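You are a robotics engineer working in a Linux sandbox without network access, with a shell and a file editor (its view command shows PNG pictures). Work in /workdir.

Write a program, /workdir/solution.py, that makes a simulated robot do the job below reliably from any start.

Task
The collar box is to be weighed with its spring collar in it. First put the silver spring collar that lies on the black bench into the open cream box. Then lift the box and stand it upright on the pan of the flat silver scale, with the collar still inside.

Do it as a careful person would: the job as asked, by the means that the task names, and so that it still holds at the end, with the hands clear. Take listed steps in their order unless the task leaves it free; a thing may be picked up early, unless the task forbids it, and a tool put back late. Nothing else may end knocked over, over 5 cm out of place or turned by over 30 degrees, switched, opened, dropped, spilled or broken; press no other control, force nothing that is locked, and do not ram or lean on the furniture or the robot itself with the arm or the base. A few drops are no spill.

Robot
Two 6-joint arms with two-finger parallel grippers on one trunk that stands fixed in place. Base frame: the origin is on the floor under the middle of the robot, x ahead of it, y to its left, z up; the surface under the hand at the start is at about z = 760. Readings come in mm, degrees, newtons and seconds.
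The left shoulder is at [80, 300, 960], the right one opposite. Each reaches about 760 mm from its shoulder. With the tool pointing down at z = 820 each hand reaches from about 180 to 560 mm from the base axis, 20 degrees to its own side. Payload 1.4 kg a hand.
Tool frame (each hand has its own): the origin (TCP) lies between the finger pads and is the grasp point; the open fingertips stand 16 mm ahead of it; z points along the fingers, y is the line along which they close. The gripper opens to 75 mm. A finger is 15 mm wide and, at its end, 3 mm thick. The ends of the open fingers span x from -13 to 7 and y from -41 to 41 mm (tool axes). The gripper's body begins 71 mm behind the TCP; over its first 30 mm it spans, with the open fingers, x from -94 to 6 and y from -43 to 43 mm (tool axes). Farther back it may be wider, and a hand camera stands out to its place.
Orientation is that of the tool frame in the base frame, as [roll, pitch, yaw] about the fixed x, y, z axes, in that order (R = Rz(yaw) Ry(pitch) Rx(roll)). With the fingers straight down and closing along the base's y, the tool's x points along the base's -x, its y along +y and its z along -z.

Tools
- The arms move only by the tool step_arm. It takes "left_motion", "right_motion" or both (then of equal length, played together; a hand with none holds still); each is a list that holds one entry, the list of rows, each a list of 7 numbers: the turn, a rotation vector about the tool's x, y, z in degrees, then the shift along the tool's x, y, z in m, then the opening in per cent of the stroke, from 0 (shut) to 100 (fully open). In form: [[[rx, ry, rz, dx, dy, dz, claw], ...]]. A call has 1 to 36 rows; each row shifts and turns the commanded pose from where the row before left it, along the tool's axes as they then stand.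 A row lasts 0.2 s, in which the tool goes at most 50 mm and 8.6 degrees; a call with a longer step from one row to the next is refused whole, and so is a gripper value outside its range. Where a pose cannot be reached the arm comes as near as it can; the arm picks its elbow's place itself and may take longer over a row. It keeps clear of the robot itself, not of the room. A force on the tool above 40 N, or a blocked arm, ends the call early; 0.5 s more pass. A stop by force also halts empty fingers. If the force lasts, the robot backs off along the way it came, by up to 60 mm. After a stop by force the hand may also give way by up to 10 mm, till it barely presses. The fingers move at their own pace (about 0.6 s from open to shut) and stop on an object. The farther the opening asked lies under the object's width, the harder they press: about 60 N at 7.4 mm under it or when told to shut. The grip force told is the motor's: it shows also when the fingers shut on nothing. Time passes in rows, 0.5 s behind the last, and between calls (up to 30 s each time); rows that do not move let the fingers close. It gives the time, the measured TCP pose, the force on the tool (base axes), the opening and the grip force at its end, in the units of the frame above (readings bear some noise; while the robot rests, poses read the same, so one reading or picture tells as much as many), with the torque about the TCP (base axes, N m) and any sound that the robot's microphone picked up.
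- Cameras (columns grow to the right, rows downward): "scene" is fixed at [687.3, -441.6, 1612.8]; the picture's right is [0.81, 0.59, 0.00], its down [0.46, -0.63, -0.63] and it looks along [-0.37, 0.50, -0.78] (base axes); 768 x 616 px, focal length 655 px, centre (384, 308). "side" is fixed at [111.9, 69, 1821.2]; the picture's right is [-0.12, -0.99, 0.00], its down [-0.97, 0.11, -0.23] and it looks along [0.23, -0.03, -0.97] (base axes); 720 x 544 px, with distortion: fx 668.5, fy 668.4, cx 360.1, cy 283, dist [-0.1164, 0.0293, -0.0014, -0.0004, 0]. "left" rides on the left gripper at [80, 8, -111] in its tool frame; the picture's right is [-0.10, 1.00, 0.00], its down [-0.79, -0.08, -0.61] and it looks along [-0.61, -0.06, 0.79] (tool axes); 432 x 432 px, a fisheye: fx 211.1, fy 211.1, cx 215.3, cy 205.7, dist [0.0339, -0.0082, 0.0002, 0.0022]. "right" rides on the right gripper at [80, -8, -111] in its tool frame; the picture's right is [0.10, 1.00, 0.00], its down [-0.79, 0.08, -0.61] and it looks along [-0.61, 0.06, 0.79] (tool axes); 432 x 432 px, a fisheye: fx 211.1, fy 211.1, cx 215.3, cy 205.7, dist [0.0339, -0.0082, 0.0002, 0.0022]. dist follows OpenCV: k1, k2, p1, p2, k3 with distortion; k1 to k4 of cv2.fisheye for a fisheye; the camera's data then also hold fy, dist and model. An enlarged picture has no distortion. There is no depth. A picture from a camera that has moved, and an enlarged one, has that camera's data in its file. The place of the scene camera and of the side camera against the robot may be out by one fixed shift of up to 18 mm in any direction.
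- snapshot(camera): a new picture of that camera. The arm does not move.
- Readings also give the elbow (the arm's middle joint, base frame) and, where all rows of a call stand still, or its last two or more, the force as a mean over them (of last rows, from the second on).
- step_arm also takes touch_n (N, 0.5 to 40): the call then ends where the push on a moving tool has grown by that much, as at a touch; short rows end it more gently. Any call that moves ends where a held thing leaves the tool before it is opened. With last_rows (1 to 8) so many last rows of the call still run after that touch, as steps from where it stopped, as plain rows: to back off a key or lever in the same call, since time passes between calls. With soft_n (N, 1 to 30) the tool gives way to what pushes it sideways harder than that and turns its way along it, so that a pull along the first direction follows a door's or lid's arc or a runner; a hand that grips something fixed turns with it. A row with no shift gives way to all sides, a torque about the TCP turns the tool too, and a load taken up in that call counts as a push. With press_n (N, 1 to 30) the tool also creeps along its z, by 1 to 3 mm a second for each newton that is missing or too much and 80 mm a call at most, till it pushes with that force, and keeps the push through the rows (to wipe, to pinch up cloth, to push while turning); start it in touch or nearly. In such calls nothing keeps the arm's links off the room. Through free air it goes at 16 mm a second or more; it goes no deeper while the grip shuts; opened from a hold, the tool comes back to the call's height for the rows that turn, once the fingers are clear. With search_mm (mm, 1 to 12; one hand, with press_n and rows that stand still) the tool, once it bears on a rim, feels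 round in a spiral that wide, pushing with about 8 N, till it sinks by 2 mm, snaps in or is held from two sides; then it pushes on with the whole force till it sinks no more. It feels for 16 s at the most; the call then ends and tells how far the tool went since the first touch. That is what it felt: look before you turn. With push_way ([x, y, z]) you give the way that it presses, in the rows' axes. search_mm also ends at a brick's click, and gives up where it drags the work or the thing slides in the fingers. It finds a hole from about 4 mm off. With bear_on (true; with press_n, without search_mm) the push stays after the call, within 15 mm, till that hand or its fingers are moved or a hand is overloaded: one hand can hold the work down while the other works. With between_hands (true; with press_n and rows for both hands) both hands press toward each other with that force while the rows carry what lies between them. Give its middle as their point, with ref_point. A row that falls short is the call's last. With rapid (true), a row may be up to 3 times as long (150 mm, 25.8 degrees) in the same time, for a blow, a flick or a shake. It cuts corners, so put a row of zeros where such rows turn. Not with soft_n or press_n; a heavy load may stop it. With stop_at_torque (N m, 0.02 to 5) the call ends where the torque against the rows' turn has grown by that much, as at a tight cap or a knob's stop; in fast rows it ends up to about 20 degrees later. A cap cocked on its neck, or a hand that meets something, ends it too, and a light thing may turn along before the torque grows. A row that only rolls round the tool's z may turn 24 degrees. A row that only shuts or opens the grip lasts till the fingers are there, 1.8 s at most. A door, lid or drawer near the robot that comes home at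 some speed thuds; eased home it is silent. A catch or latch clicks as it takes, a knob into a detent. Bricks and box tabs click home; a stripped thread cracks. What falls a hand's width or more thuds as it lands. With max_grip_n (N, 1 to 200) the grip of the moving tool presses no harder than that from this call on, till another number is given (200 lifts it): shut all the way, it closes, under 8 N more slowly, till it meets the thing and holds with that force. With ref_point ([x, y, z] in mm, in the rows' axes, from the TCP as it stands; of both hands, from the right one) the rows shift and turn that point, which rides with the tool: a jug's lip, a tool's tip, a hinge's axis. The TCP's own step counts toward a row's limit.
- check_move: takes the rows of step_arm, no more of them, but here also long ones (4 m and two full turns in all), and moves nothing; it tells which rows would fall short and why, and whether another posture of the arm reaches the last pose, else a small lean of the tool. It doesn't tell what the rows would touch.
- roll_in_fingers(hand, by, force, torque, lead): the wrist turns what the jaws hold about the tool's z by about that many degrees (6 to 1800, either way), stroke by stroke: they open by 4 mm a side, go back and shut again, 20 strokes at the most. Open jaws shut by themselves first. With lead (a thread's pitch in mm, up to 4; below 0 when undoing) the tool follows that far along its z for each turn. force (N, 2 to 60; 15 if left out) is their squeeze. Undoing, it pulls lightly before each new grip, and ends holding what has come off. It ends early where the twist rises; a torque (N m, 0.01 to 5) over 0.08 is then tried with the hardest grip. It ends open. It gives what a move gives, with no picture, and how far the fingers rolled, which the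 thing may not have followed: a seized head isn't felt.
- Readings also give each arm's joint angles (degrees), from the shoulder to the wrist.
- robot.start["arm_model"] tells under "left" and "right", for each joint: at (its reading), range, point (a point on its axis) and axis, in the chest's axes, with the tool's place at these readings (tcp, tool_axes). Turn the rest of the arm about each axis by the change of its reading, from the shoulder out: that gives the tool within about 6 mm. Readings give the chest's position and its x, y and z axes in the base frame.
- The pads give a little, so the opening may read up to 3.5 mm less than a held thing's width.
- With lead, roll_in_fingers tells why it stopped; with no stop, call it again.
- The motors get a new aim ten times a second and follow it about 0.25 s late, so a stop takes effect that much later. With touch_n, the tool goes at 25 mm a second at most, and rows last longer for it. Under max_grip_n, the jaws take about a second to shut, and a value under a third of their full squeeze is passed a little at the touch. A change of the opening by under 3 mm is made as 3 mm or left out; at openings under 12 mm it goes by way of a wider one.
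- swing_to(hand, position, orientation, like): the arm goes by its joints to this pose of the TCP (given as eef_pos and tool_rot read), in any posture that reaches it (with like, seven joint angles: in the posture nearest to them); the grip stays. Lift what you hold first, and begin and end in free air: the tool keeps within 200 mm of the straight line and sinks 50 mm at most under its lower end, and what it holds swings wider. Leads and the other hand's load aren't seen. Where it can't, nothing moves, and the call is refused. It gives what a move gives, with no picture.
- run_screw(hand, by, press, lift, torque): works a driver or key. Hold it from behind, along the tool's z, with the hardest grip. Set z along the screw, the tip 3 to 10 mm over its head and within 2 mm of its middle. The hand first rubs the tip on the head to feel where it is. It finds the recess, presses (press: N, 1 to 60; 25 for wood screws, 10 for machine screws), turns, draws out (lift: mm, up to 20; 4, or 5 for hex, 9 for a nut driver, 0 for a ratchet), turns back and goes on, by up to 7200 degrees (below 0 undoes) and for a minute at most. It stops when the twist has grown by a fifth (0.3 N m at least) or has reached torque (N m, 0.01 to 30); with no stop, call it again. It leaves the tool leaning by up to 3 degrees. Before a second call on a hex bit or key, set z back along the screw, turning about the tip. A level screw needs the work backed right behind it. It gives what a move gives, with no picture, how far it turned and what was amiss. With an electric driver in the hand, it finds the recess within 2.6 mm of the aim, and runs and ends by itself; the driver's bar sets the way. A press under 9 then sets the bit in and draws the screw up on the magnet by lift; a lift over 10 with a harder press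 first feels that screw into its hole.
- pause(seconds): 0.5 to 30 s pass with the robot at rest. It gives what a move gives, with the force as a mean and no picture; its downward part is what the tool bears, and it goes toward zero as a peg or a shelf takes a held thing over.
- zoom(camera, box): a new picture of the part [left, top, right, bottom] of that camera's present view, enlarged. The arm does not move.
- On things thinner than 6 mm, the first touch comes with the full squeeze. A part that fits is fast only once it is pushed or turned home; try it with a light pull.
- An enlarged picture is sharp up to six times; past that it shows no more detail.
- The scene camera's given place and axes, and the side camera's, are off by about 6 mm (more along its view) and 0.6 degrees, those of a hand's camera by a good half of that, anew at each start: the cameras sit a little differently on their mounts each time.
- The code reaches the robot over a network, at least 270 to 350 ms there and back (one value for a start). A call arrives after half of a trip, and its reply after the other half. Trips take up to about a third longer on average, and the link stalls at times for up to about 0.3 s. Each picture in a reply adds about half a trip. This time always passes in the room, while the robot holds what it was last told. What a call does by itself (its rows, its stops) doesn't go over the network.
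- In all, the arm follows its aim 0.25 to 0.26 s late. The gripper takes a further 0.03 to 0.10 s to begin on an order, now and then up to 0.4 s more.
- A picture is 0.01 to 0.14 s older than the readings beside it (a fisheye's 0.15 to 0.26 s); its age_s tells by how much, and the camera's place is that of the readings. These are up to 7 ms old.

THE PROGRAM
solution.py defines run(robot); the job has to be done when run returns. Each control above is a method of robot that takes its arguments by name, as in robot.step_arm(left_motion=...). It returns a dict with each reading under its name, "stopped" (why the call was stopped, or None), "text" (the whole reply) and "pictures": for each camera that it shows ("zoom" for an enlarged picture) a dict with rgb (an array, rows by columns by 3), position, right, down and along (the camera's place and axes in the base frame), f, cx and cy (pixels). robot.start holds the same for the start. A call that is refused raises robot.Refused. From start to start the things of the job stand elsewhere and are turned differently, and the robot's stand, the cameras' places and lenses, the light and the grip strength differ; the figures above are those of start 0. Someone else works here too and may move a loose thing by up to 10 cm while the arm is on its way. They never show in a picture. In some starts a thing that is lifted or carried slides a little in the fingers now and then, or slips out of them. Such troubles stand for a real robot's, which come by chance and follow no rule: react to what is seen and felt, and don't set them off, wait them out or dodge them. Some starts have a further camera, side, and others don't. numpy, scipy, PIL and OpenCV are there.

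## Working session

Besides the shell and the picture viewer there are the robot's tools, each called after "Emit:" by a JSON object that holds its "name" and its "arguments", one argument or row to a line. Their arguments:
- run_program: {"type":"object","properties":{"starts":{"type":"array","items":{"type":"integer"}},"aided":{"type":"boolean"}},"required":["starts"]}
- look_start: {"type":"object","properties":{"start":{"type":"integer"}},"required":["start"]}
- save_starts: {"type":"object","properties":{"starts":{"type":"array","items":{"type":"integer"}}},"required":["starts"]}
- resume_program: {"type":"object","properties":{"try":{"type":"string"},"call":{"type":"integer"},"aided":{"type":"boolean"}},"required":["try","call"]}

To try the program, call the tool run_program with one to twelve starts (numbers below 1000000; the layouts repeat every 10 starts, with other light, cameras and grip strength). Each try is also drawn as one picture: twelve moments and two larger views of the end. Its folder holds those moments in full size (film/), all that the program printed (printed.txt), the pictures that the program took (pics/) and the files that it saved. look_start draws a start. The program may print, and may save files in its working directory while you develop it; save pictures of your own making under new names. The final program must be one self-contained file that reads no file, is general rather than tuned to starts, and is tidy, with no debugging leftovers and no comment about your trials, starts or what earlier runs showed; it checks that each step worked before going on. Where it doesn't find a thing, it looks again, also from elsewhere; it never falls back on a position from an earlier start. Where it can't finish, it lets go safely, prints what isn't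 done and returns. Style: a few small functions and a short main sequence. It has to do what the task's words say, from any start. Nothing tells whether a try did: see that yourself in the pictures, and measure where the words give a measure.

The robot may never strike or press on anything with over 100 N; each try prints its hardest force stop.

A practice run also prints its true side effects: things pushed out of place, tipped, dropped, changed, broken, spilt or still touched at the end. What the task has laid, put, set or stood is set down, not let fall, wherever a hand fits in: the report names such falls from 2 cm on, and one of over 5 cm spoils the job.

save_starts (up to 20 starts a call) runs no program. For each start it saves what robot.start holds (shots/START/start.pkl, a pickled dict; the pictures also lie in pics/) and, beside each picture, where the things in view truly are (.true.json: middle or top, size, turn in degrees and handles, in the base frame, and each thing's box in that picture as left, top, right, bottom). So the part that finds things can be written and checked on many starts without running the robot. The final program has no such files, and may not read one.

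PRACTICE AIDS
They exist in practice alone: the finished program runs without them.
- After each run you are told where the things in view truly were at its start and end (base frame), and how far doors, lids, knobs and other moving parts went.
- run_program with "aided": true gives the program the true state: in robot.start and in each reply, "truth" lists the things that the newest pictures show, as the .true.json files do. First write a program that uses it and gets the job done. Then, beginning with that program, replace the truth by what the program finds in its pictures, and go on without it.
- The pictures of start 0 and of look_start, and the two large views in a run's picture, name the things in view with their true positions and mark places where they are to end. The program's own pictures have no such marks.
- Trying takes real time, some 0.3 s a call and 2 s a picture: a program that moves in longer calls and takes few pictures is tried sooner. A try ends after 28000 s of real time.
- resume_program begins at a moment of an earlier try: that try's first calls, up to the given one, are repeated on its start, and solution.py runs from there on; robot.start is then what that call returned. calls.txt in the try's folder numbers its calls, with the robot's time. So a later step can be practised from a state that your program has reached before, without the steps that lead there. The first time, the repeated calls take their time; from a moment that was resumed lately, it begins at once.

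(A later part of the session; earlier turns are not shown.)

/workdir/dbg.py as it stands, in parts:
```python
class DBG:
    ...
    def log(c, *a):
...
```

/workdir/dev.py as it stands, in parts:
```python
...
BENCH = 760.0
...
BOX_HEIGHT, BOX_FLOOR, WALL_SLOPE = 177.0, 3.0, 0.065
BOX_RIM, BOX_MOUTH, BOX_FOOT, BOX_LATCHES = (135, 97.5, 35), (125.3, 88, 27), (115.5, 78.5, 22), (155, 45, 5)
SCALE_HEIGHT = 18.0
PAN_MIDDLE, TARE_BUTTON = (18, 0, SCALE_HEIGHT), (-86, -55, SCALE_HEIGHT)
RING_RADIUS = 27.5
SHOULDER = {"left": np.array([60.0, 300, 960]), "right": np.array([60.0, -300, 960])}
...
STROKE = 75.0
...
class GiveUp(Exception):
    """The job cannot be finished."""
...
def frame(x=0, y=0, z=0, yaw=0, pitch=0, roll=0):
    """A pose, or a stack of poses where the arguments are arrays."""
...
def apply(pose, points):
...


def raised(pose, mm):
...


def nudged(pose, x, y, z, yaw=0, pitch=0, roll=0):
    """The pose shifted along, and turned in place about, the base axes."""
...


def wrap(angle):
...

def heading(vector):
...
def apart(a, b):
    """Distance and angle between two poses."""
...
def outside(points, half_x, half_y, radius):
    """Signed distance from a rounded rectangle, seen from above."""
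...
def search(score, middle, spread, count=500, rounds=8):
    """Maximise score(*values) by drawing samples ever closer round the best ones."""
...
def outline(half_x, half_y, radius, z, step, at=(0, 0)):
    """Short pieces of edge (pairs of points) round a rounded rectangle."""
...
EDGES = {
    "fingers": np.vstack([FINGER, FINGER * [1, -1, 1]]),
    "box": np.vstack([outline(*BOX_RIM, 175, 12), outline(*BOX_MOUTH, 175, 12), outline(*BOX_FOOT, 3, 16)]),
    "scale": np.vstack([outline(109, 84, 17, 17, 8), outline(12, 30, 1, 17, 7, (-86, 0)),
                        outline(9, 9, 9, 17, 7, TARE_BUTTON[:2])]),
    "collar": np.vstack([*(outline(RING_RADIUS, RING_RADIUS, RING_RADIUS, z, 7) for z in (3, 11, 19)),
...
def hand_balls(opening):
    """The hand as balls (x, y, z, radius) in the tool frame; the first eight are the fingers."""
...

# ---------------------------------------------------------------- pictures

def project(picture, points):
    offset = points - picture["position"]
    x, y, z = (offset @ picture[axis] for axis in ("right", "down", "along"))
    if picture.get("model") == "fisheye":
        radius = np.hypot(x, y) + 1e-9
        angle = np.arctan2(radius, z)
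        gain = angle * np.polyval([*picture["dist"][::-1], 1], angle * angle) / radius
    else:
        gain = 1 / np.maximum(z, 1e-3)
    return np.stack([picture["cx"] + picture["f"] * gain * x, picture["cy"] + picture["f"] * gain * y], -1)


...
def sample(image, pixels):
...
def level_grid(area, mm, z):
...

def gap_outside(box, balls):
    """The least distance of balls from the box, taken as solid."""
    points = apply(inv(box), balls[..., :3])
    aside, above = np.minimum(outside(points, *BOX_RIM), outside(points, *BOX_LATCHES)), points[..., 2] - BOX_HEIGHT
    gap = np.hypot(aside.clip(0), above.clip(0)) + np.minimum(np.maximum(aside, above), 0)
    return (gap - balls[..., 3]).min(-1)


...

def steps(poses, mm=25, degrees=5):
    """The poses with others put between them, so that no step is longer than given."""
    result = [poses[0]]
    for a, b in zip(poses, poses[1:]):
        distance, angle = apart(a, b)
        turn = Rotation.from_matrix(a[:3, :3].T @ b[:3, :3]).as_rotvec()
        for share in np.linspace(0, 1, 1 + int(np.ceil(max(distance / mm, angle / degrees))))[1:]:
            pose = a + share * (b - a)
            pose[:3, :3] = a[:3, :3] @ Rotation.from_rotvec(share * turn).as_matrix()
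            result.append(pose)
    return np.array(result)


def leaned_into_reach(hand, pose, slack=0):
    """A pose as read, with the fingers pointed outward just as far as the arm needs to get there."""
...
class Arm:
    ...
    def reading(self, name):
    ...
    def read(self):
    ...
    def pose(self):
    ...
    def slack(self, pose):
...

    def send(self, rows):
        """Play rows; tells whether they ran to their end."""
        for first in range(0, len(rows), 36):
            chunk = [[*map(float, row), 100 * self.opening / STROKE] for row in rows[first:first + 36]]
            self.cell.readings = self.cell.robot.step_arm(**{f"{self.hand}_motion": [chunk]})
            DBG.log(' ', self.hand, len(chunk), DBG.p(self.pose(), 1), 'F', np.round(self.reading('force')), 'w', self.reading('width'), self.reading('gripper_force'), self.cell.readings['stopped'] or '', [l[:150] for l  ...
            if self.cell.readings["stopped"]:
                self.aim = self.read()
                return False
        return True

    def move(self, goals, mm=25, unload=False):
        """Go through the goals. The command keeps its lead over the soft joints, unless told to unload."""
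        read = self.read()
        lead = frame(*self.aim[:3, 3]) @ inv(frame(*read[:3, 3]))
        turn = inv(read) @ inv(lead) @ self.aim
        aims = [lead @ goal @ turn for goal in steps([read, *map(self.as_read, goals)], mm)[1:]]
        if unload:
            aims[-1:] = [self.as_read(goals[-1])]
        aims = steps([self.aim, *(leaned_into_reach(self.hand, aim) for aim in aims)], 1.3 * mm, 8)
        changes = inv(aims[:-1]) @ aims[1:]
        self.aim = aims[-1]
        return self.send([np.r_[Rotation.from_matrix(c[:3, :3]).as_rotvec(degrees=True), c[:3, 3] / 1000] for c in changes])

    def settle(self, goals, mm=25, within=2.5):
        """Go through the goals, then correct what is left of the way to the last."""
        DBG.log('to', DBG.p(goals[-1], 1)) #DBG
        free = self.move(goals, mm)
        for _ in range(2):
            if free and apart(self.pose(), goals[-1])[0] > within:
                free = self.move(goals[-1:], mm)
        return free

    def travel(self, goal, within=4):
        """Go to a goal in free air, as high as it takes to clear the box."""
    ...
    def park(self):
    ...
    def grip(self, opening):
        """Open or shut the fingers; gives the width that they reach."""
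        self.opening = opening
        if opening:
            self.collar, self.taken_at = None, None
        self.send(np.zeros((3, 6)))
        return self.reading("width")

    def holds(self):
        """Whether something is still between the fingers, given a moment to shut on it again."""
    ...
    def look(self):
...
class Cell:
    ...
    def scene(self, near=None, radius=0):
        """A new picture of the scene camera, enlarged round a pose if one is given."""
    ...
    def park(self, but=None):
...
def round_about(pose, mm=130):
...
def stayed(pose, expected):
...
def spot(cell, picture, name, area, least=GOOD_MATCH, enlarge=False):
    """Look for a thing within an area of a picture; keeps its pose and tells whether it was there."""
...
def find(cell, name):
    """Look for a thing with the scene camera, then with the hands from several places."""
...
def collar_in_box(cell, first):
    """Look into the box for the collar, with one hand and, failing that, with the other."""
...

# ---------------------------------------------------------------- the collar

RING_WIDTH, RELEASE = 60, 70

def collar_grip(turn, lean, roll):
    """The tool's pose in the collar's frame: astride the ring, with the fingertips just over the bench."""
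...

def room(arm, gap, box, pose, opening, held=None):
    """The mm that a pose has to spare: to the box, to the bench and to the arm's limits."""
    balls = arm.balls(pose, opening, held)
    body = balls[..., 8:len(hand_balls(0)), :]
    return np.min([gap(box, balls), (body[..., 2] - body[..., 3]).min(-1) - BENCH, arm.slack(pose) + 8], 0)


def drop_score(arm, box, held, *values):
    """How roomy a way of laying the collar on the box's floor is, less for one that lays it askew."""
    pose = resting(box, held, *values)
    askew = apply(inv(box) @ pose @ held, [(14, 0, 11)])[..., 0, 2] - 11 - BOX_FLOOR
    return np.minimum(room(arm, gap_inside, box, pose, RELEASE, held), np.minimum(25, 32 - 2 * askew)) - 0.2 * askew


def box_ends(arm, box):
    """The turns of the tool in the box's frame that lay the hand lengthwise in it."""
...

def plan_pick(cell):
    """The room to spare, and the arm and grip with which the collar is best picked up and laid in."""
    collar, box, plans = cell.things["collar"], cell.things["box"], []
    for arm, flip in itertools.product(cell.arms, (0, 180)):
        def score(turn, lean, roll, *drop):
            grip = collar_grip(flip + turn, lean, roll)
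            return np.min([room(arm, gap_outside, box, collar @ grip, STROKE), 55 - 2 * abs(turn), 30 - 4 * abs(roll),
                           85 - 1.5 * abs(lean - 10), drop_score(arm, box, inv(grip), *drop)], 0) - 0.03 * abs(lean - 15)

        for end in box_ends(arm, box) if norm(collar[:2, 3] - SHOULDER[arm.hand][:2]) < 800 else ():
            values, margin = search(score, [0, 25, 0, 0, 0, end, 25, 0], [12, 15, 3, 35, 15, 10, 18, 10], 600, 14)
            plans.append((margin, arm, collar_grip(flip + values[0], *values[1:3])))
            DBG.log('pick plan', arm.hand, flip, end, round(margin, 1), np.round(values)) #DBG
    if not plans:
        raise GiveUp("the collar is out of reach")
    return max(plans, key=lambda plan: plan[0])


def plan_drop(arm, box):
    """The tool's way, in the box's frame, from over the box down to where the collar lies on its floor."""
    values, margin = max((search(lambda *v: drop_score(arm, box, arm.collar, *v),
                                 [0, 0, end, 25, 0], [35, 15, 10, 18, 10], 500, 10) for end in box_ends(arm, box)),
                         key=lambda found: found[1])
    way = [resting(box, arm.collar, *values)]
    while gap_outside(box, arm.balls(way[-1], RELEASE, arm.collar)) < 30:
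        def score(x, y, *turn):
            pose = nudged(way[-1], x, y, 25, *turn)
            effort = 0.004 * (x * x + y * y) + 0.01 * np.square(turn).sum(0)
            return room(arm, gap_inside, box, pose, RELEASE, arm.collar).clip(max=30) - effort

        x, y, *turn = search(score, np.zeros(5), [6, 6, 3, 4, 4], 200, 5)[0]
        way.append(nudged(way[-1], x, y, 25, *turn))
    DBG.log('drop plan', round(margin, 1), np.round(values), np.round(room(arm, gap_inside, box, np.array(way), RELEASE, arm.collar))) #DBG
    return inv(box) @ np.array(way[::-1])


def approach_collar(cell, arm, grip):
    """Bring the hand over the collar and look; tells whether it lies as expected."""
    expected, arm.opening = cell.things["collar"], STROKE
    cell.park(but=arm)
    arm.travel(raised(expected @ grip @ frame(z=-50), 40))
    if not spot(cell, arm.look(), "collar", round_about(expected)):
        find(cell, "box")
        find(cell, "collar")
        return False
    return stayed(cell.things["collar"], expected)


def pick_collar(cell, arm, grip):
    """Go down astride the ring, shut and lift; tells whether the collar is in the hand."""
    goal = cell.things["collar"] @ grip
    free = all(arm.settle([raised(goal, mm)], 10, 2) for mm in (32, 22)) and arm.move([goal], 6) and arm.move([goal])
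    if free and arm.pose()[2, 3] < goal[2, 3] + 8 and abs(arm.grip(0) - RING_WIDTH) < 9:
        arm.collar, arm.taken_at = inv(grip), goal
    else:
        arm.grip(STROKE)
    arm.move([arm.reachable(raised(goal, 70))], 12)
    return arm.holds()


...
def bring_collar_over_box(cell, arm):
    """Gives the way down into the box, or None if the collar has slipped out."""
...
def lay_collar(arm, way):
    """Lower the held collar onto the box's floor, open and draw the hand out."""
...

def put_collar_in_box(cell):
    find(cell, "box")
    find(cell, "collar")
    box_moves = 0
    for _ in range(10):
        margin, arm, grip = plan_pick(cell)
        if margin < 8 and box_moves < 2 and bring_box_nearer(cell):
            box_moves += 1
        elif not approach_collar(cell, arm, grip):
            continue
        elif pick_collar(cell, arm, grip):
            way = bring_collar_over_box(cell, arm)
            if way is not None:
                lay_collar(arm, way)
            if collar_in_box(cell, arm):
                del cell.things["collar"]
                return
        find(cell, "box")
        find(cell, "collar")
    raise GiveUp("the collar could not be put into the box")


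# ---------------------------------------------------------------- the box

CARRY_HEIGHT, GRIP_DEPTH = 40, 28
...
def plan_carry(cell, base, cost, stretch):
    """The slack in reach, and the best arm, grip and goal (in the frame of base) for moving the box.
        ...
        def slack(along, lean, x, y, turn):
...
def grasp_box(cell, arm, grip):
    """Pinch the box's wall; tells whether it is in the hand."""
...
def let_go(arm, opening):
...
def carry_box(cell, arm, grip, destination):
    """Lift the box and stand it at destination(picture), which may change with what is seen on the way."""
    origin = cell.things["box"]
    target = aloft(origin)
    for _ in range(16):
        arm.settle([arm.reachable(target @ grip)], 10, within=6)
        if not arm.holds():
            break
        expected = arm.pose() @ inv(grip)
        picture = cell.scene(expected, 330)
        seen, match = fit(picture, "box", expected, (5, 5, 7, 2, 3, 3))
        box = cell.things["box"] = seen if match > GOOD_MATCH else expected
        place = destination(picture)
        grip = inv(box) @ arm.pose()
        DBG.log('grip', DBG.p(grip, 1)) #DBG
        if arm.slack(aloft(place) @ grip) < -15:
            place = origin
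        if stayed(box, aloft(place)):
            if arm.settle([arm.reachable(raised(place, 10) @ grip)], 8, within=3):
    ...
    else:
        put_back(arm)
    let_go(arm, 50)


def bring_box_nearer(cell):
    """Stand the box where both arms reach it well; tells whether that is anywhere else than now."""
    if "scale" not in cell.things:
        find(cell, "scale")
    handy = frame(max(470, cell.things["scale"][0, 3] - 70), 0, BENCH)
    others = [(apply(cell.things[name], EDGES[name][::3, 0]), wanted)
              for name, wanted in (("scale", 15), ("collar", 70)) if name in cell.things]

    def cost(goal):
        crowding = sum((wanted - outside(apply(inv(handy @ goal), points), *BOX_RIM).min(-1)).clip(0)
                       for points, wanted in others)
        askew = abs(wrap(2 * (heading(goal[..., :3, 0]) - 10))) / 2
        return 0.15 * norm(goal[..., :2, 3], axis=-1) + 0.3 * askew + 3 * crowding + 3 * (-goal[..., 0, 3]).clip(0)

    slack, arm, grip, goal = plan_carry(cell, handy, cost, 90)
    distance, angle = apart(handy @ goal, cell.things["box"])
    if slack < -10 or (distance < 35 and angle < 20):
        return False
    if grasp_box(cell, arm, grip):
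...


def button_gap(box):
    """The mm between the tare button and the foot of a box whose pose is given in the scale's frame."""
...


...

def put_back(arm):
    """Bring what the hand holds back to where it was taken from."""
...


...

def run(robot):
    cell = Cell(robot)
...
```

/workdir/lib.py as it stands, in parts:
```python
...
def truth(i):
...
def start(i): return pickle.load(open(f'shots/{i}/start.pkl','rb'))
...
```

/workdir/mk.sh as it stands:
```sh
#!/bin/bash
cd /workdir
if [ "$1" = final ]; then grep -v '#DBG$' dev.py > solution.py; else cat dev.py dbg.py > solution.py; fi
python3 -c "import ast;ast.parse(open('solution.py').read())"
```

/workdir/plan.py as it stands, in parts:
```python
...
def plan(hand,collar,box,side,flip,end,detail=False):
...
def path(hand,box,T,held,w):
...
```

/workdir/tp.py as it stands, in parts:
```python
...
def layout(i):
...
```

```bash
cd /workdir && cp dev.py t/dev_v4_bug.py && python3 - <<'E'
s=open('dev.py').read()
old=s[s.index("def gap_outside(box, balls):"):s.index("def steps(poses")]
new='''def corner_gap(aside, above):
    """Signed distance from a right-angled edge, given the distances from its two faces."""
    return np.hypot(aside.clip(0), above.clip(0)) + np.minimum(np.maximum(aside, above), 0)


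def gap_outside(box, balls, hollow=False):
    """The least distance of balls from the box, taken as solid unless told that it is hollow."""
    points = apply(inv(box), balls[..., :3])
    above = points[..., 2] - BOX_HEIGHT
    gap = corner_gap(np.minimum(outside(points, *BOX_RIM), outside(points, *BOX_LATCHES)), above)
    if hollow:
        gap = np.maximum(gap, corner_gap(WALL_SLOPE * above.clip(max=0) - outside(points, *BOX_MOUTH), above))
    return (gap - balls[..., 3]).min(-1)


'''
s=s.replace(old,new).replace("gap_outside(","box_gap(")
s=s.replace('''def room(arm, gap, box, pose, opening, held=None):
    """The mm that a pose has to spare: to the box, to the bench and to the arm's limits."""
    balls = arm.balls(pose, opening, held)
    body = balls[..., 8:len(hand_balls(0)), :]
    return np.min([gap(box, balls), (body[..., 2] - body[..., 3]).min(-1) - BENCH, arm.slack(pose) + 8], 0)
''','''def room(arm, box, pose, opening, held=None):
    """The mm that a pose has to spare: to the box, to the bench and to the arm's limits."""
    balls = arm.balls(pose, opening, held)
    body = balls[..., 8:len(hand_balls(0)), :]
    return np.min([box_gap(box, balls, hollow=held is not None), (body[..., 2] - body[..., 3]).min(-1) - BENCH,
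                   arm.slack(pose) + 8], 0)
''')
s=s.replace("room(arm, gap_inside, box","room(arm, box").replace("room(arm, gap_outside, box","room(arm, box")
open('dev.py','w').write(s)
E
grep -n "gap_inside\|gap_outside" dev.py t/m.py tp.py; cat > tq.py <<'E'
from tp import *
def job2(a):
    i,turn=a; cell=layout(i); T=cell.things
    T['collar']=nudged(T['collar'],0,0,0,turn)
    if outside(apply(inv(T['box']@frame()),apply(T['collar'],EDGES['collar'][:,0])),*BOX_RIM).min()<-4: return '  -   '
    m,arm,g=plan_pick(cell); out='%d%s'%(m,arm.hand[0])
    if m<8 and bring_box_nearer(cell): out+='>%d'%plan_pick(cell)[0]
    return out.center(7)
if __name__=='__main__':
    import multiprocessing as mp
    with mp.Pool(2) as pool:
        for i in range(10): print(i,'%4d'%heading(layout(i).things['collar'][:3,0]),*pool.map(job2,[(i,d) for d in range(0,360,30)]),flush=True)
E
time python3 tq.py; nproc
```

```text
0  142   17r     17r     17r     17r     17r     17r     15r     10r     10r     10r     14r     15r  
1  157   17r     17r     17r     15r     2r>2   -3r>-5  -5r>-4  -7r>-3  -7r>0   -1r>-3  -4r>4    13r  
2  180   17r     17r     17r     17r     17r     11r     10r      9r     12r     12r     15r     17r  
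3 -178   17r     17r     17r     17r      8r      8r      8r      8r      8r      8r     7r>7    16r  
4  -94   14r     14r      8l      8l     10l     17l     17l     17l     17l     17l     14l     14r  
5   73  6r>15    13r     13r     13r     13r     13r     12r     10r    -1r>13  -3r>8   -3r>9    22r  
6  162   17r     17r     17r     17r     17r     15r      9r      9r      9r     12r     11r     17r  
7 -133   16r     15r     1r>1   -1r>4   -3r>4   -5r>2   -5r>0   -1r>-1   14r     16r     16r     16r  
8 -127   17r     17r     14r    7r>11   7r>11    10r     -      -      -      -      16r     17r  
9 -123  6r>17   5r>17   5r>16    4r>8    3r>8    2r>8   4r>14   5r>16   6r>17   6r>17   6r>17   6r>17 
2
real	1m20.557s
user	2m27.867s
sys	0m4.037s
```

```bash
cd /workdir && ls runs/009_start12 | grep -v fit | head; grep -h "stopped in" runs/009_start12/log.txt | cut -c1-500; grep -h "out of reach" runs/009_start12/log.txt | head -3| cut -c1-400; grep -l "out of reach" runs/00[6-8]*/log.txt; grep -h "out of reach" runs/00[1-8]*/*.txt | cut -c1-600 | head -5; head -c 600 runs/009_start12/calls.txt
```

```text
calls.txt
film
film.png
log.txt
pics
printed.txt
solution.py
 29.0   left 5 [501 -279 932 | 2.9 54.0 -44.8] F [-5.  5.  1.] w 75.0 0.0 stopped in row 5 (left hand): the arm was blocked (hand on something outside); the commanded pose is now the measured one 
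101.6   right 17 [303 -225 779 | -34.7 11.3 11.5] F [-1.  0.  2.] w 75.0 0.0 stopped in row 8 (right hand): the force on the tool passed its limit at 64 N (the readings are from after the stop); the commanded pose is now the measured one 
220.6   left 18 [477 21 853 | 29.5 11.4 -55.4] F [1. 1. 1.] w 75.0 0.1 stopped in row 12 (left hand): the arm was blocked (hand on something outside); the commanded pose is now the measured one 
287.1   left 5 [507 -228 860 | -23.0 52.6 -13.6] F [ 2. -3. -0.] w 75.0 0.1 stopped in row 5 (left hand): the arm was blocked; the commanded pose is now the measured one 
293.2   left 6 [541 -248 876 | -17.4 63.5 -21.1] F [ 2. -2.  1.] w 75.0 0.1 stopped in row 6 (left hand): the arm was blocked (hand on something outside); the commanded pose is now the measured one 
 40.9   left 36 [301 338 1065 | 13.1 11.3 1.7] F [-0. -2. -2.] w 75.0 0.1  ['left hand out of reach, approached as far as the arm can: row 36 (row 36: joint 4 at its end (1 is at the shoulder); short by 25.0 mm and 3.0 degrees)']
 53.4   right 23 [538 -206 1001 | -86.2 -32.8 97.7] F [1. 0. 2.] w 75.0 0.1  ['right hand out of reach, approached as far as the arm can: row 12 (row 12: joint 4, 6 at its end (1 is at the shoulder); short by 13.0 mm and 1.0 degr']
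 54.6   right 9 [541 -206 980 | -87.8 -32.3 94.9] F [-4. -1.  4.] w 75.0 0.1  ['right hand out of reach, approached as far as the arm can: row 2 (row 2: joint 4, 6 at its end (1 is at the shoulder); short by 9.0 mm and 1.0 degrees']
runs/006_start3/log.txt
right hand out of reach, approached as far as the arm can: row 5 (row 5: joint 4 at its end (1 is at the shoulder); short by 22.0 mm and 0.0 degrees)
right hand out of reach, approached as far as the arm can: row 5 (row 5: joint 4 at its end (1 is at the shoulder); short by 24.0 mm and 0.0 degrees)
113.9   left 20 [415 215 921 | 104.7 -15.8 -63.8] F [-2.  2.  0.] w 8.7 52.5  ['left hand out of reach, approached as far as the arm can: row 18 (row 18: joint 6 at its end (1 is at the shoulder); short by 5.0 mm and 5.0 degrees)']
114.8   left 2 [415 214 923 | 104.6 -16.1 -64.3] F [-1.  1. -1.] w 8.7 52.1  ['left hand out of reach, approached as far as the arm can: row 1 (row 1: joint 6 at its end (1 is at the shoulder); short by 9.0 mm and 5.0 degrees)']
115.8   left 2 [416 214 924 | 104.5 -16.4 -64.7] F [-3.  2.  2.] w 8.7 52.1  ['left hand out of reach, approached as far as the arm can: row 1 (row 1: joint 6 at its end (1 is at the shoulder); short by 10.0 mm and 4.0 degrees)']
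1 2.9 s step_arm
2 6.0 s step_arm
3 6.3 s snapshot
4 7.3 s zoom
5 8.8 s snapshot
6 9.9 s zoom
7 10.6 s snapshot
8 14.7 s zoom
9 16.1 s snapshot
10 17.8 s zoom
11 26.7 s step_arm
12 29.0 s step_arm
13 29.3 s snapshot
14 40.9 s step_arm
15 42.1 s step_arm
16 50.2 s step_arm
17 53.4 s step_arm
18 54.6 s step_arm
19 55.7 s step_arm
20 56.0 s snapshot
21 60.2 s step_arm
22 66.8 s step_arm
23 69.0 s step_arm
24 70.1 s step_arm
25 78.3 s step_arm
26 79.4 s step_arm
27 80.5 s step_arm
28 81.5 s step_arm
29 81.8 s snapshot
30 84.5 s step_arm
31 86.4 s step_arm
32 87.6 s step_arm
33 89.1 s step_arm
34 9
```

View /workdir/start0/pics/000_scene.png

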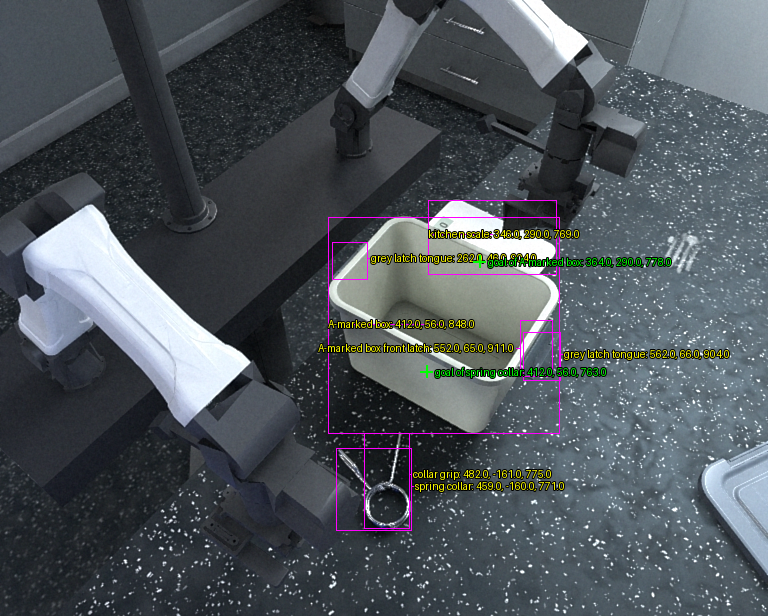

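```bash
cd /workdir && python3 -c "
from lib import truth
for i in (0,8):
    for k,v in truth(i).items(): print(i,k,{a:b for a,b in v.items() if a in('centre','size','top','yaw')})
"
```

```text
0 spring collar {'centre': [459.0, -160.0, 771.0], 'size': [126.0, 78.0, 23.0], 'yaw': 142.0}
0 A-marked box_top {'top': [412.0, 56.0, 763.0], 'size': [217.0, 142.0], 'yaw': -176.0}
0 A-marked box {'centre': [412.0, 56.0, 848.0], 'size': [283.0, 196.0, 177.0], 'yaw': -176.0}
0 kitchen scale pan_top {'top': [364.0, 290.0, 778.0], 'size': [146.0, 140.0], 'yaw': -90.0}
0 kitchen scale {'centre': [346.0, 290.0, 769.0], 'size': [170.0, 220.0, 18.0], 'yaw': -90.0}
0 kitchen scale tare button {'centre': [260.0, 235.0, 779.0]}
0 collar grip {'centre': [482.0, -161.0, 775.0]}
0 A-marked box front latch {'centre': [552.0, 65.0, 911.0]}
0 A-marked box rear latch {'centre': [272.0, 47.0, 911.0]}
0 grey latch tongue {'centre': [262.0, 46.0, 904.0]}
8 spring collar {'centre': [450.0, -442.0, 771.0], 'size': [126.0, 78.0, 23.0], 'yaw': -127.0}
8 A-marked box_top {'top': [422.0, -238.0, 763.0], 'size': [217.0, 142.0], 'yaw': -173.0}
8 A-marked box {'centre': [422.0, -238.0, 848.0], 'size': [283.0, 196.0, 177.0], 'yaw': -173.0}
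8 kitchen scale pan_top {'top': [448.0, -2.0, 778.0], 'size': [146.0, 140.0], 'yaw': -90.0}
8 kitchen scale {'centre': [430.0, -2.0, 769.0], 'size': [170.0, 220.0, 18.0], 'yaw': -90.0}
8 collar grip {'centre': [451.0, -418.0, 775.0]}
8 grey latch tongue {'centre': [273.0, -256.0, 904.0]}
8 A-marked box rear latch {'centre': [282.0, -254.0, 911.0]}
8 kitchen scale tare button {'centre': [344.0, -57.0, 779.0]}
```

```bash
cd /workdir && cat > t/top.py <<'E'
import sys; sys.path.insert(0,'.')
from lib import start
import dev
from dev import *
ims=[]
for i in range(10):
    for k in (i,i+10,i+20):
        p=start(k)['pictures']['scene']
        if p['position'][0]>300: break
    g=level_grid([[150,-800],[1150,800]],4,BENCH)
    im=sample(p['rgb'],project(p,g))[::-1].transpose(1,0,2)[::-1,:,::-1].copy()
    for x in (400,600,800,1000): cv2.line(im,(0,(1150-x)//4),(400,(1150-x)//4),(0,120,255),1)
    for y in (-400,0,400): cv2.line(im,((800-y)//4,0),((800-y)//4,250),(0,120,255),1)
    cv2.putText(im,str(k),(5,20),0,.7,(0,255,0),2); ims.append(im)
ims+=[ims[0]*0]*2
cv2.imwrite('v/a.png',np.vstack([np.hstack(ims[i:i+3]) for i in range(0,12,3)]))
E
python3 t/top.py
```

```text
(no output)
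```

View /workdir/v/a.png

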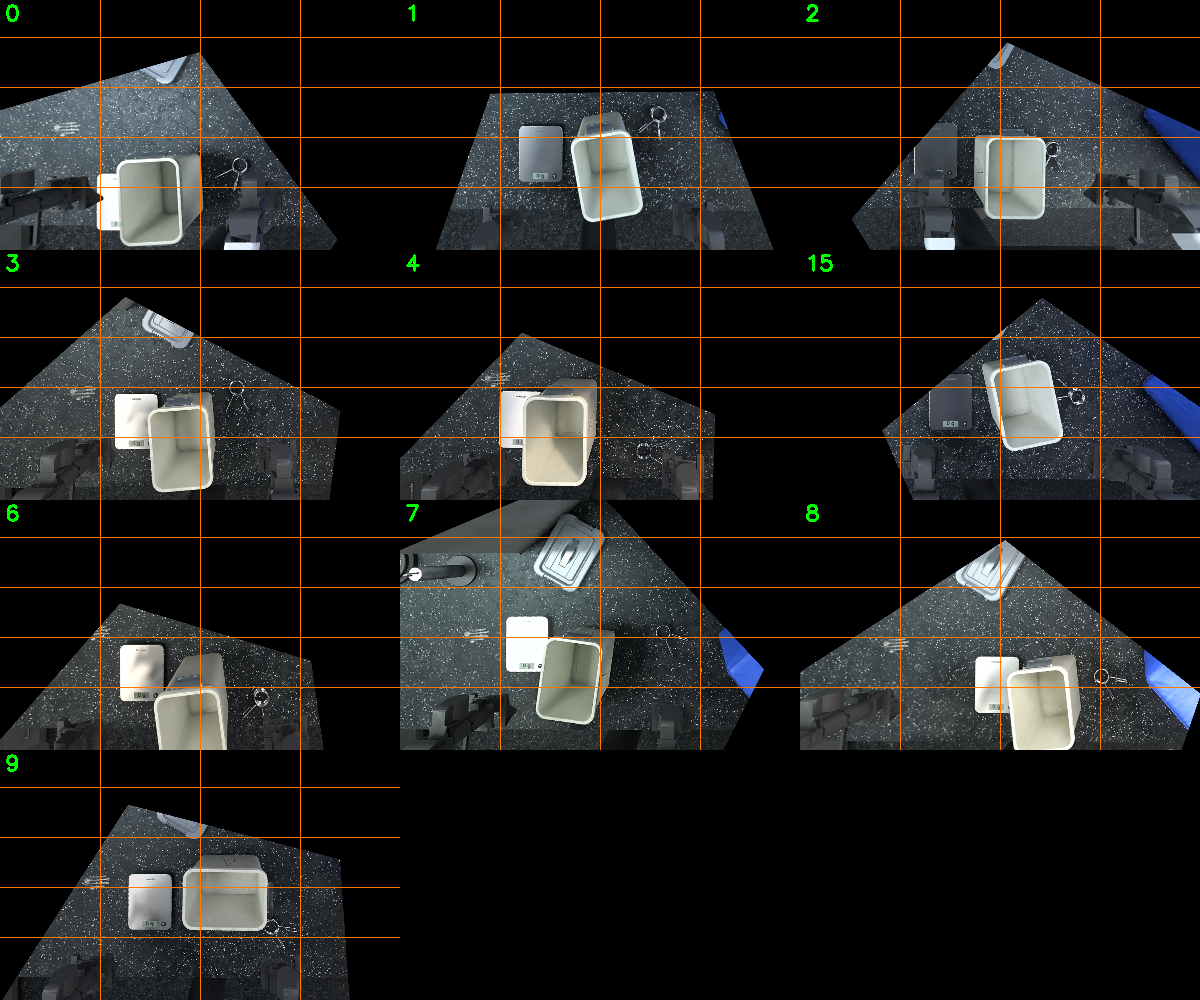

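```bash
cd /workdir && python3 - <<'E'
s=open('dev.py').read()
def sub(a,b,new):
    global s
    i=s.index(a); j=s.index(b,i); s=s[:i]+new+s[j:]
def rep(a,b):
    global s
    assert s.count(a)==1,(a,s.count(a)); s=s.replace(a,b)
sub("    def send(self, rows):","    def move(self",'''    def send(self, aims):
        """Command these poses, one a row; tells whether the arm followed them to the end."""
        for first in range(0, len(aims), 36):
            chunk = aims[first:first + 36]
            changes = inv([self.aim, *chunk[:-1]]) @ chunk
            turns = Rotation.from_matrix(changes[:, :3, :3]).as_rotvec(degrees=True)
            rows = np.c_[turns, changes[:, :3, 3] / 1000, [100 * self.opening / STROKE] * len(chunk)]
            self.cell.readings = self.cell.robot.step_arm(**{f"{self.hand}_motion": [rows.tolist()]})
            DBG.log(' ', self.hand, len(chunk), DBG.p(self.pose(), 1), 'F', np.round(self.reading('force')), 'w', self.reading('width'), self.reading('gripper_force'), self.cell.readings['stopped'] or '', [l[:150] for l in self.cell.readings['text'].split('\\n') if 'reach' in l or 'sound' in l or 'heard' in l] or '') #DBG
            self.aim = chunk[-1]
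            distance, angle = apart(self.aim, self.read())
            if self.cell.readings["stopped"] or distance > 35 or angle > 12:
                DBG.log('NOTE lost', round(distance), round(angle)) #DBG
                self.aim = self.read()
                return False
        return True

''')
sub("        aims = steps([self.aim, *(leaned","    def settle(",'''        return self.send(steps([self.aim, *(leaned_into_reach(self.hand, aim) for aim in aims)], 1.3 * mm, 8)[1:])

''')
rep("self.send(np.zeros((3, 6)))","self.send([self.aim] * 3)")
rep('''SCALE_HEIGHT = 18.0
''','''SCALE_TOP, SCALE_HEIGHT = (109, 84, 17), 18.0
''')
rep("outline(109, 84, 17, 17, 8)","outline(*SCALE_TOP, 17, 8)")
rep('''# ---------------------------------------------------------------- the collar

''','''def crowding(cell, name, pose):
    """By how many mm a thing at this pose would be nearer to the others than is handy."""
    things = {**cell.things, name: pose}
    wishes = [("box", BOX_RIM, "scale", 15), ("box", BOX_RIM, "collar", 70), ("scale", SCALE_TOP, "collar", 50)]
    return sum((wanted - outside(apply(inv(things[a]) @ things[b], EDGES[b][::3, 0]), *shape).min(-1)).clip(0)
               for a, shape, b, wanted in wishes if name in (a, b) and a in things and b in things)


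def free_place(cell, name, y, yaw):
    """A pose on the bench, near y and in easy reach, at which a thing is clear of the others."""
    if "scale" not in cell.things:
        find(cell, "scale")
    ahead, aside = np.mgrid[0:150:10, -250:251:10].reshape(2, -1)
    places = frame(max(470, cell.things["scale"][0, 3] - 70) + ahead, y + aside, BENCH, yaw)
    return places[np.argmin(np.hypot(2 * ahead, aside) + 20 * crowding(cell, name, places))]


# ---------------------------------------------------------------- the collar

''')
sub("def plan_pick(cell):","def plan_drop(",'''def plan_pick(cell, for_box=True):
    """The room to spare, and the arm and grip with which the collar is best picked up and, if asked, laid in."""
    collar, box, plans = cell.things["collar"], cell.things["box"], []
    for arm, flip in itertools.product(cell.arms, (0, 180)):
        def score(turn, lean, roll, *drop):
            grip = collar_grip(flip + turn, lean, roll)
            margins = [room(arm, box, collar @ grip, STROKE), 55 - 2 * abs(turn), 30 - 4 * abs(roll), 85 - 1.5 * abs(lean - 10)]
            if for_box:
                margins.append(drop_score(arm, box, inv(grip), *drop))
            return np.min(margins, 0) - 0.03 * abs(lean - 15)

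        for end in box_ends(arm, box) if norm(collar[:2, 3] - SHOULDER[arm.hand][:2]) < 800 else ():
            values, margin = search(score, [0, 25, 0, 0, 0, end, 25, 0], [12, 15, 3, 35, 15, 10, 18, 10], 600, 14)
            plans.append((margin, arm, collar_grip(flip + values[0], *values[1:3])))
            DBG.log('pick plan', arm.hand, flip, end, round(margin, 1), np.round(values)) #DBG
    if not plans:
        raise GiveUp("the collar is out of reach")
    return max(plans, key=lambda plan: plan[0])


''')
sub("def approach_collar(","def pick_collar(",'''def approach_collar(cell, arm, grip):
    """Bring the hand over the collar and look; tells whether it and the box are still as expected."""
    collar, box, arm.opening = cell.things["collar"], cell.things["box"], STROKE
    cell.park(but=arm)
    if not arm.travel(raised(collar @ grip @ frame(z=-50), 40)):
        return False
    spot(cell, cell.scene(box, 300), "box", round_about(box))
    seen = spot(cell, arm.look(), "collar", round_about(collar))
    return seen and stayed(cell.things["collar"], collar) and stayed(cell.things["box"], box)


''')
sub("def put_collar_in_box(cell):","# ---------------------------------------------------------------- the box",'''def bring_collar_nearer(cell):
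    """Lay the collar where the hand has more freedom to take it; tells whether that was worth a try."""
    collar = cell.things["collar"]
    margin, arm, grip = plan_pick(cell, for_box=False)
    place = free_place(cell, "collar", 0.85 * SHOULDER[arm.hand][1], heading(collar[:3, 0]))
    if min(margin, room(arm, cell.things["box"], place @ grip, STROKE)) < 0 or apart(place, collar)[0] < 50:
        return False
    if approach_collar(cell, arm, grip) and pick_collar(cell, arm, grip):
        put_down(arm, place @ grip)
    return True


def put_collar_in_box(cell):
    for attempt in range(10):
        find(cell, "box")
        find(cell, "collar")
        margin, arm, grip = plan_pick(cell)
        if margin < 8 - attempt and (bring_box_nearer(cell) or bring_collar_nearer(cell)):
            continue
        if margin < -4:
            raise GiveUp("the hand has no room to take the collar into the box")
        if approach_collar(cell, arm, grip) and pick_collar(cell, arm, grip):
            way = bring_collar_over_box(cell, arm)
            if way is not None:
                lay_collar(arm, way)
            if collar_in_box(cell, arm):
                del cell.things["collar"]
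                return
    raise GiveUp("the collar could not be put into the box")


''')
sub("def bring_box_nearer(cell):","def button_gap(",'''def bring_box_nearer(cell):
    """Stand the box where both arms reach it well; tells whether that was worth a try."""
    def cost(goal):
        askew = abs(wrap(2 * heading(goal[..., :3, 0]))) / 2
        inward = (-goal[..., 0, 3]).clip(0)
        return 0.15 * norm(goal[..., :2, 3], axis=-1) + 0.3 * askew + 3 * inward + 3 * crowding(cell, "box", place @ goal)

    place = free_place(cell, "box", 0, 10)
    slack, arm, grip, goal = plan_carry(cell, place, cost, 90)
    distance, angle = apart(place @ goal, cell.things["box"])
    if slack < -10 or crowding(cell, "box", place @ goal) > 15 or (distance < 35 and angle < 20):
        return False
    if grasp_box(cell, arm, grip):
        carry_box(cell, arm, grip, lambda picture: place @ goal)
    return True


''')
sub("def put_back(arm):","def run(robot):",'''def put_down(arm, pose):
    """Bring what the hand holds to this pose of the hand and let go of it."""
    arm.travel(raised(pose, CARRY_HEIGHT))
    arm.look()
    arm.settle([pose], 8)
    let_go(arm, STROKE if arm.collar is not None else 50)


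def clear_away(cell):
    for arm in cell.arms:
        if arm.holds():
            put_down(arm, arm.taken_at)
    cell.park()


''')
rep('''    else:
        put_back(arm)
    let_go(arm, 50)
''','''    else:
        return put_down(arm, arm.taken_at)
    let_go(arm, 50)
''')
open('dev.py','w').write(s)
E
cat > tr.py <<'E'
from tp import *
dev.approach_collar=lambda *a:True
dev.pick_collar=lambda *a:True
dev.find=lambda *a:0
def chain(cell):
    T=cell.things; out=''
    def pd(arm,pose): T['collar']=pose@inv(cell.g)
    dev.put_down=pd
    def ap(c,arm,g): cell.g=g; return True
    dev.approach_collar=ap
    for attempt in range(6):
        m,arm,g=plan_pick(cell); out+='%d'%m
        if m>=8-attempt: break
        if bring_box_nearer(cell): out+='B'
        elif bring_collar_nearer(cell): out+='C'
        else: break
    ok=m>=3
    del T['collar']
    s=plan_carry(cell,T['scale'],off_pan,25)[0]; out+='/%d'%s
    if s<=8 and bring_box_nearer(cell): s=plan_carry(cell,T['scale'],off_pan,25)[0]; out+='B%d'%s
    return out+('' if ok and s>0 else ' !!!')
def job3(k):
    r=np.random.default_rng(k)
    while True:
        cell=layout(k%10); T=cell.things
        for n in T: T[n]=nudged(T[n],*r.uniform(-45,45,2),0,r.uniform(-1,1)*{'collar':180,'box':15,'scale':10}[n])
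        n=list(T)[r.integers(3)]; d=r.uniform(0,6.28); T[n]=nudged(T[n],80*np.cos(d),80*np.sin(d),0)
        g=lambda a,sh,b:outside(apply(inv(T[a])@T[b],EDGES[b][:,0]),*sh).min()
        if g('box',BOX_RIM,'collar')>5 and g('box',BOX_RIM,'scale')>0 and g('scale',SCALE_TOP,'collar')>5: break
    d=' '.join('%s(%d %d %d)'%(n[0],*T[n][:2,3],heading(T[n][:3,0])) for n in T)
    return '%d %s %s'%(k,chain(cell),d)
if __name__=='__main__':
    import multiprocessing as mp
    with mp.Pool(2) as pool:
        R=pool.map(job3,range(int(sys.argv[1]),int(sys.argv[2])))
    print(len(R),'B',sum('B' in r for r in R),'C',sum('C' in r for r in R))
    for r in R:
        if '!!!' in r or 'C' in r: print(r)
E
time python3 tr.py 0 200
```

```text
200 B 62 C 19
1 -7B-1C8/18 c(684 -280 28) b(608 -43 8) s(559 219 0)
7 4B5C9/31 c(631 -149 -33) b(514 15 3) s(552 318 5)
15 -2B6C8/18 c(608 -355 16) b(571 -27 1) s(580 176 0)
23 7B2C9/50 c(613 -150 48) b(422 29 14) s(371 255 4)
25 -3B4C5/18 c(553 -430 -29) b(600 -78 2) s(605 215 -7)
27 7B6C15/50 c(664 -277 90) b(523 71 0) s(487 308 -4)
41 0B-8C8/37 c(722 -217 22) b(588 -75 6) s(531 237 -3)
51 -19B-19/28 !!! c(788 -302 68) b(543 -1 2) s(557 248 -1)
57 -6B-3C5/29 c(694 -189 -10) b(524 23 -18) s(590 310 -4)
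91 4B4C17/46 c(690 -129 -88) b(549 3 23) s(510 263 -2)
101 2B2C17/19 c(721 -254 -100) b(603 -120 23) s(563 215 9)
119 -6B2/21 !!! c(505 -273 -8) b(628 -97 74) s(617 206 1)
121 -7B1/38 !!! c(707 -338 -86) b(575 -18 19) s(525 217 -5)
129 -5B-3C-5/19 !!! c(454 -318 20) b(696 -96 97) s(623 252 8)
131 -8B-7C8/50 c(699 -221 23) b(577 -65 24) s(489 302 -2)
141 7B6C17/50 c(672 -279 -89) b(578 -52 3) s(436 321 -4)
153 -8C8/34 c(713 -172 41) b(489 5 17) s(456 247 8)
173 4B1C7/50 c(631 -128 42) b(451 30 7) s(375 300 4)
177 0B-3C17/18 c(724 -267 -99) b(542 61 -17) s(622 326 -6)
191 -8B-9C9/26 c(723 -215 13) b(558 -18 16) s(438 219 -7)
198 0B-3C1/19 !!! c(451 -403 -36) b(425 -265 -175) s(469 -37 -7)
199 -3B4C4/18 c(440 -402 -3) b(669 -148 74) s(598 214 5)
real	4m21.463s
user	8m22.771s
sys	0m3.856s
```

```bash
cd /workdir && python3 - <<'E'
s=open('dev.py').read()
a='''    places = frame(max(470, cell.things["scale"][0, 3] - 70) + ahead, y + aside, BENCH, yaw)
'''
b='''    nearest = min(apply(pose, EDGES[thing][:, 0])[:, 0].min() for thing, pose in cell.things.items())
    places = frame(max(470, nearest + 50) + ahead, y + aside, BENCH, yaw)
'''
assert a in s
open('dev.py','w').write(s.replace(a,b))
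E
cat > t/one.py <<'E'
import sys; sys.path.insert(0,'.')
from tr import *
if __name__=='__main__':
    for k in (119,121,129,199,25): print(job3(k))
    for i in range(10): print(i,chain(layout(i)))
E
python3 t/one.py; ./mk.sh dev
```

```text
119 -6B5B8/20 c(505 -273 -8) b(628 -97 74) s(617 206 1)
121 -7B1/38 !!! c(707 -338 -86) b(575 -18 19) s(525 217 -5)
129 -5B8/20 c(454 -318 20) b(696 -96 97) s(623 252 8)
199 -3B9/16 c(440 -402 -3) b(669 -148 74) s(598 214 5)
25 -3B7/18 c(553 -430 -29) b(600 -78 2) s(605 215 -7)
0 17/50
1 17/21
2 17/36
3 17/25
4 14/18
5 6B15/18
6 17/30
7 16/17
8 17/50
9 6B17/18
```

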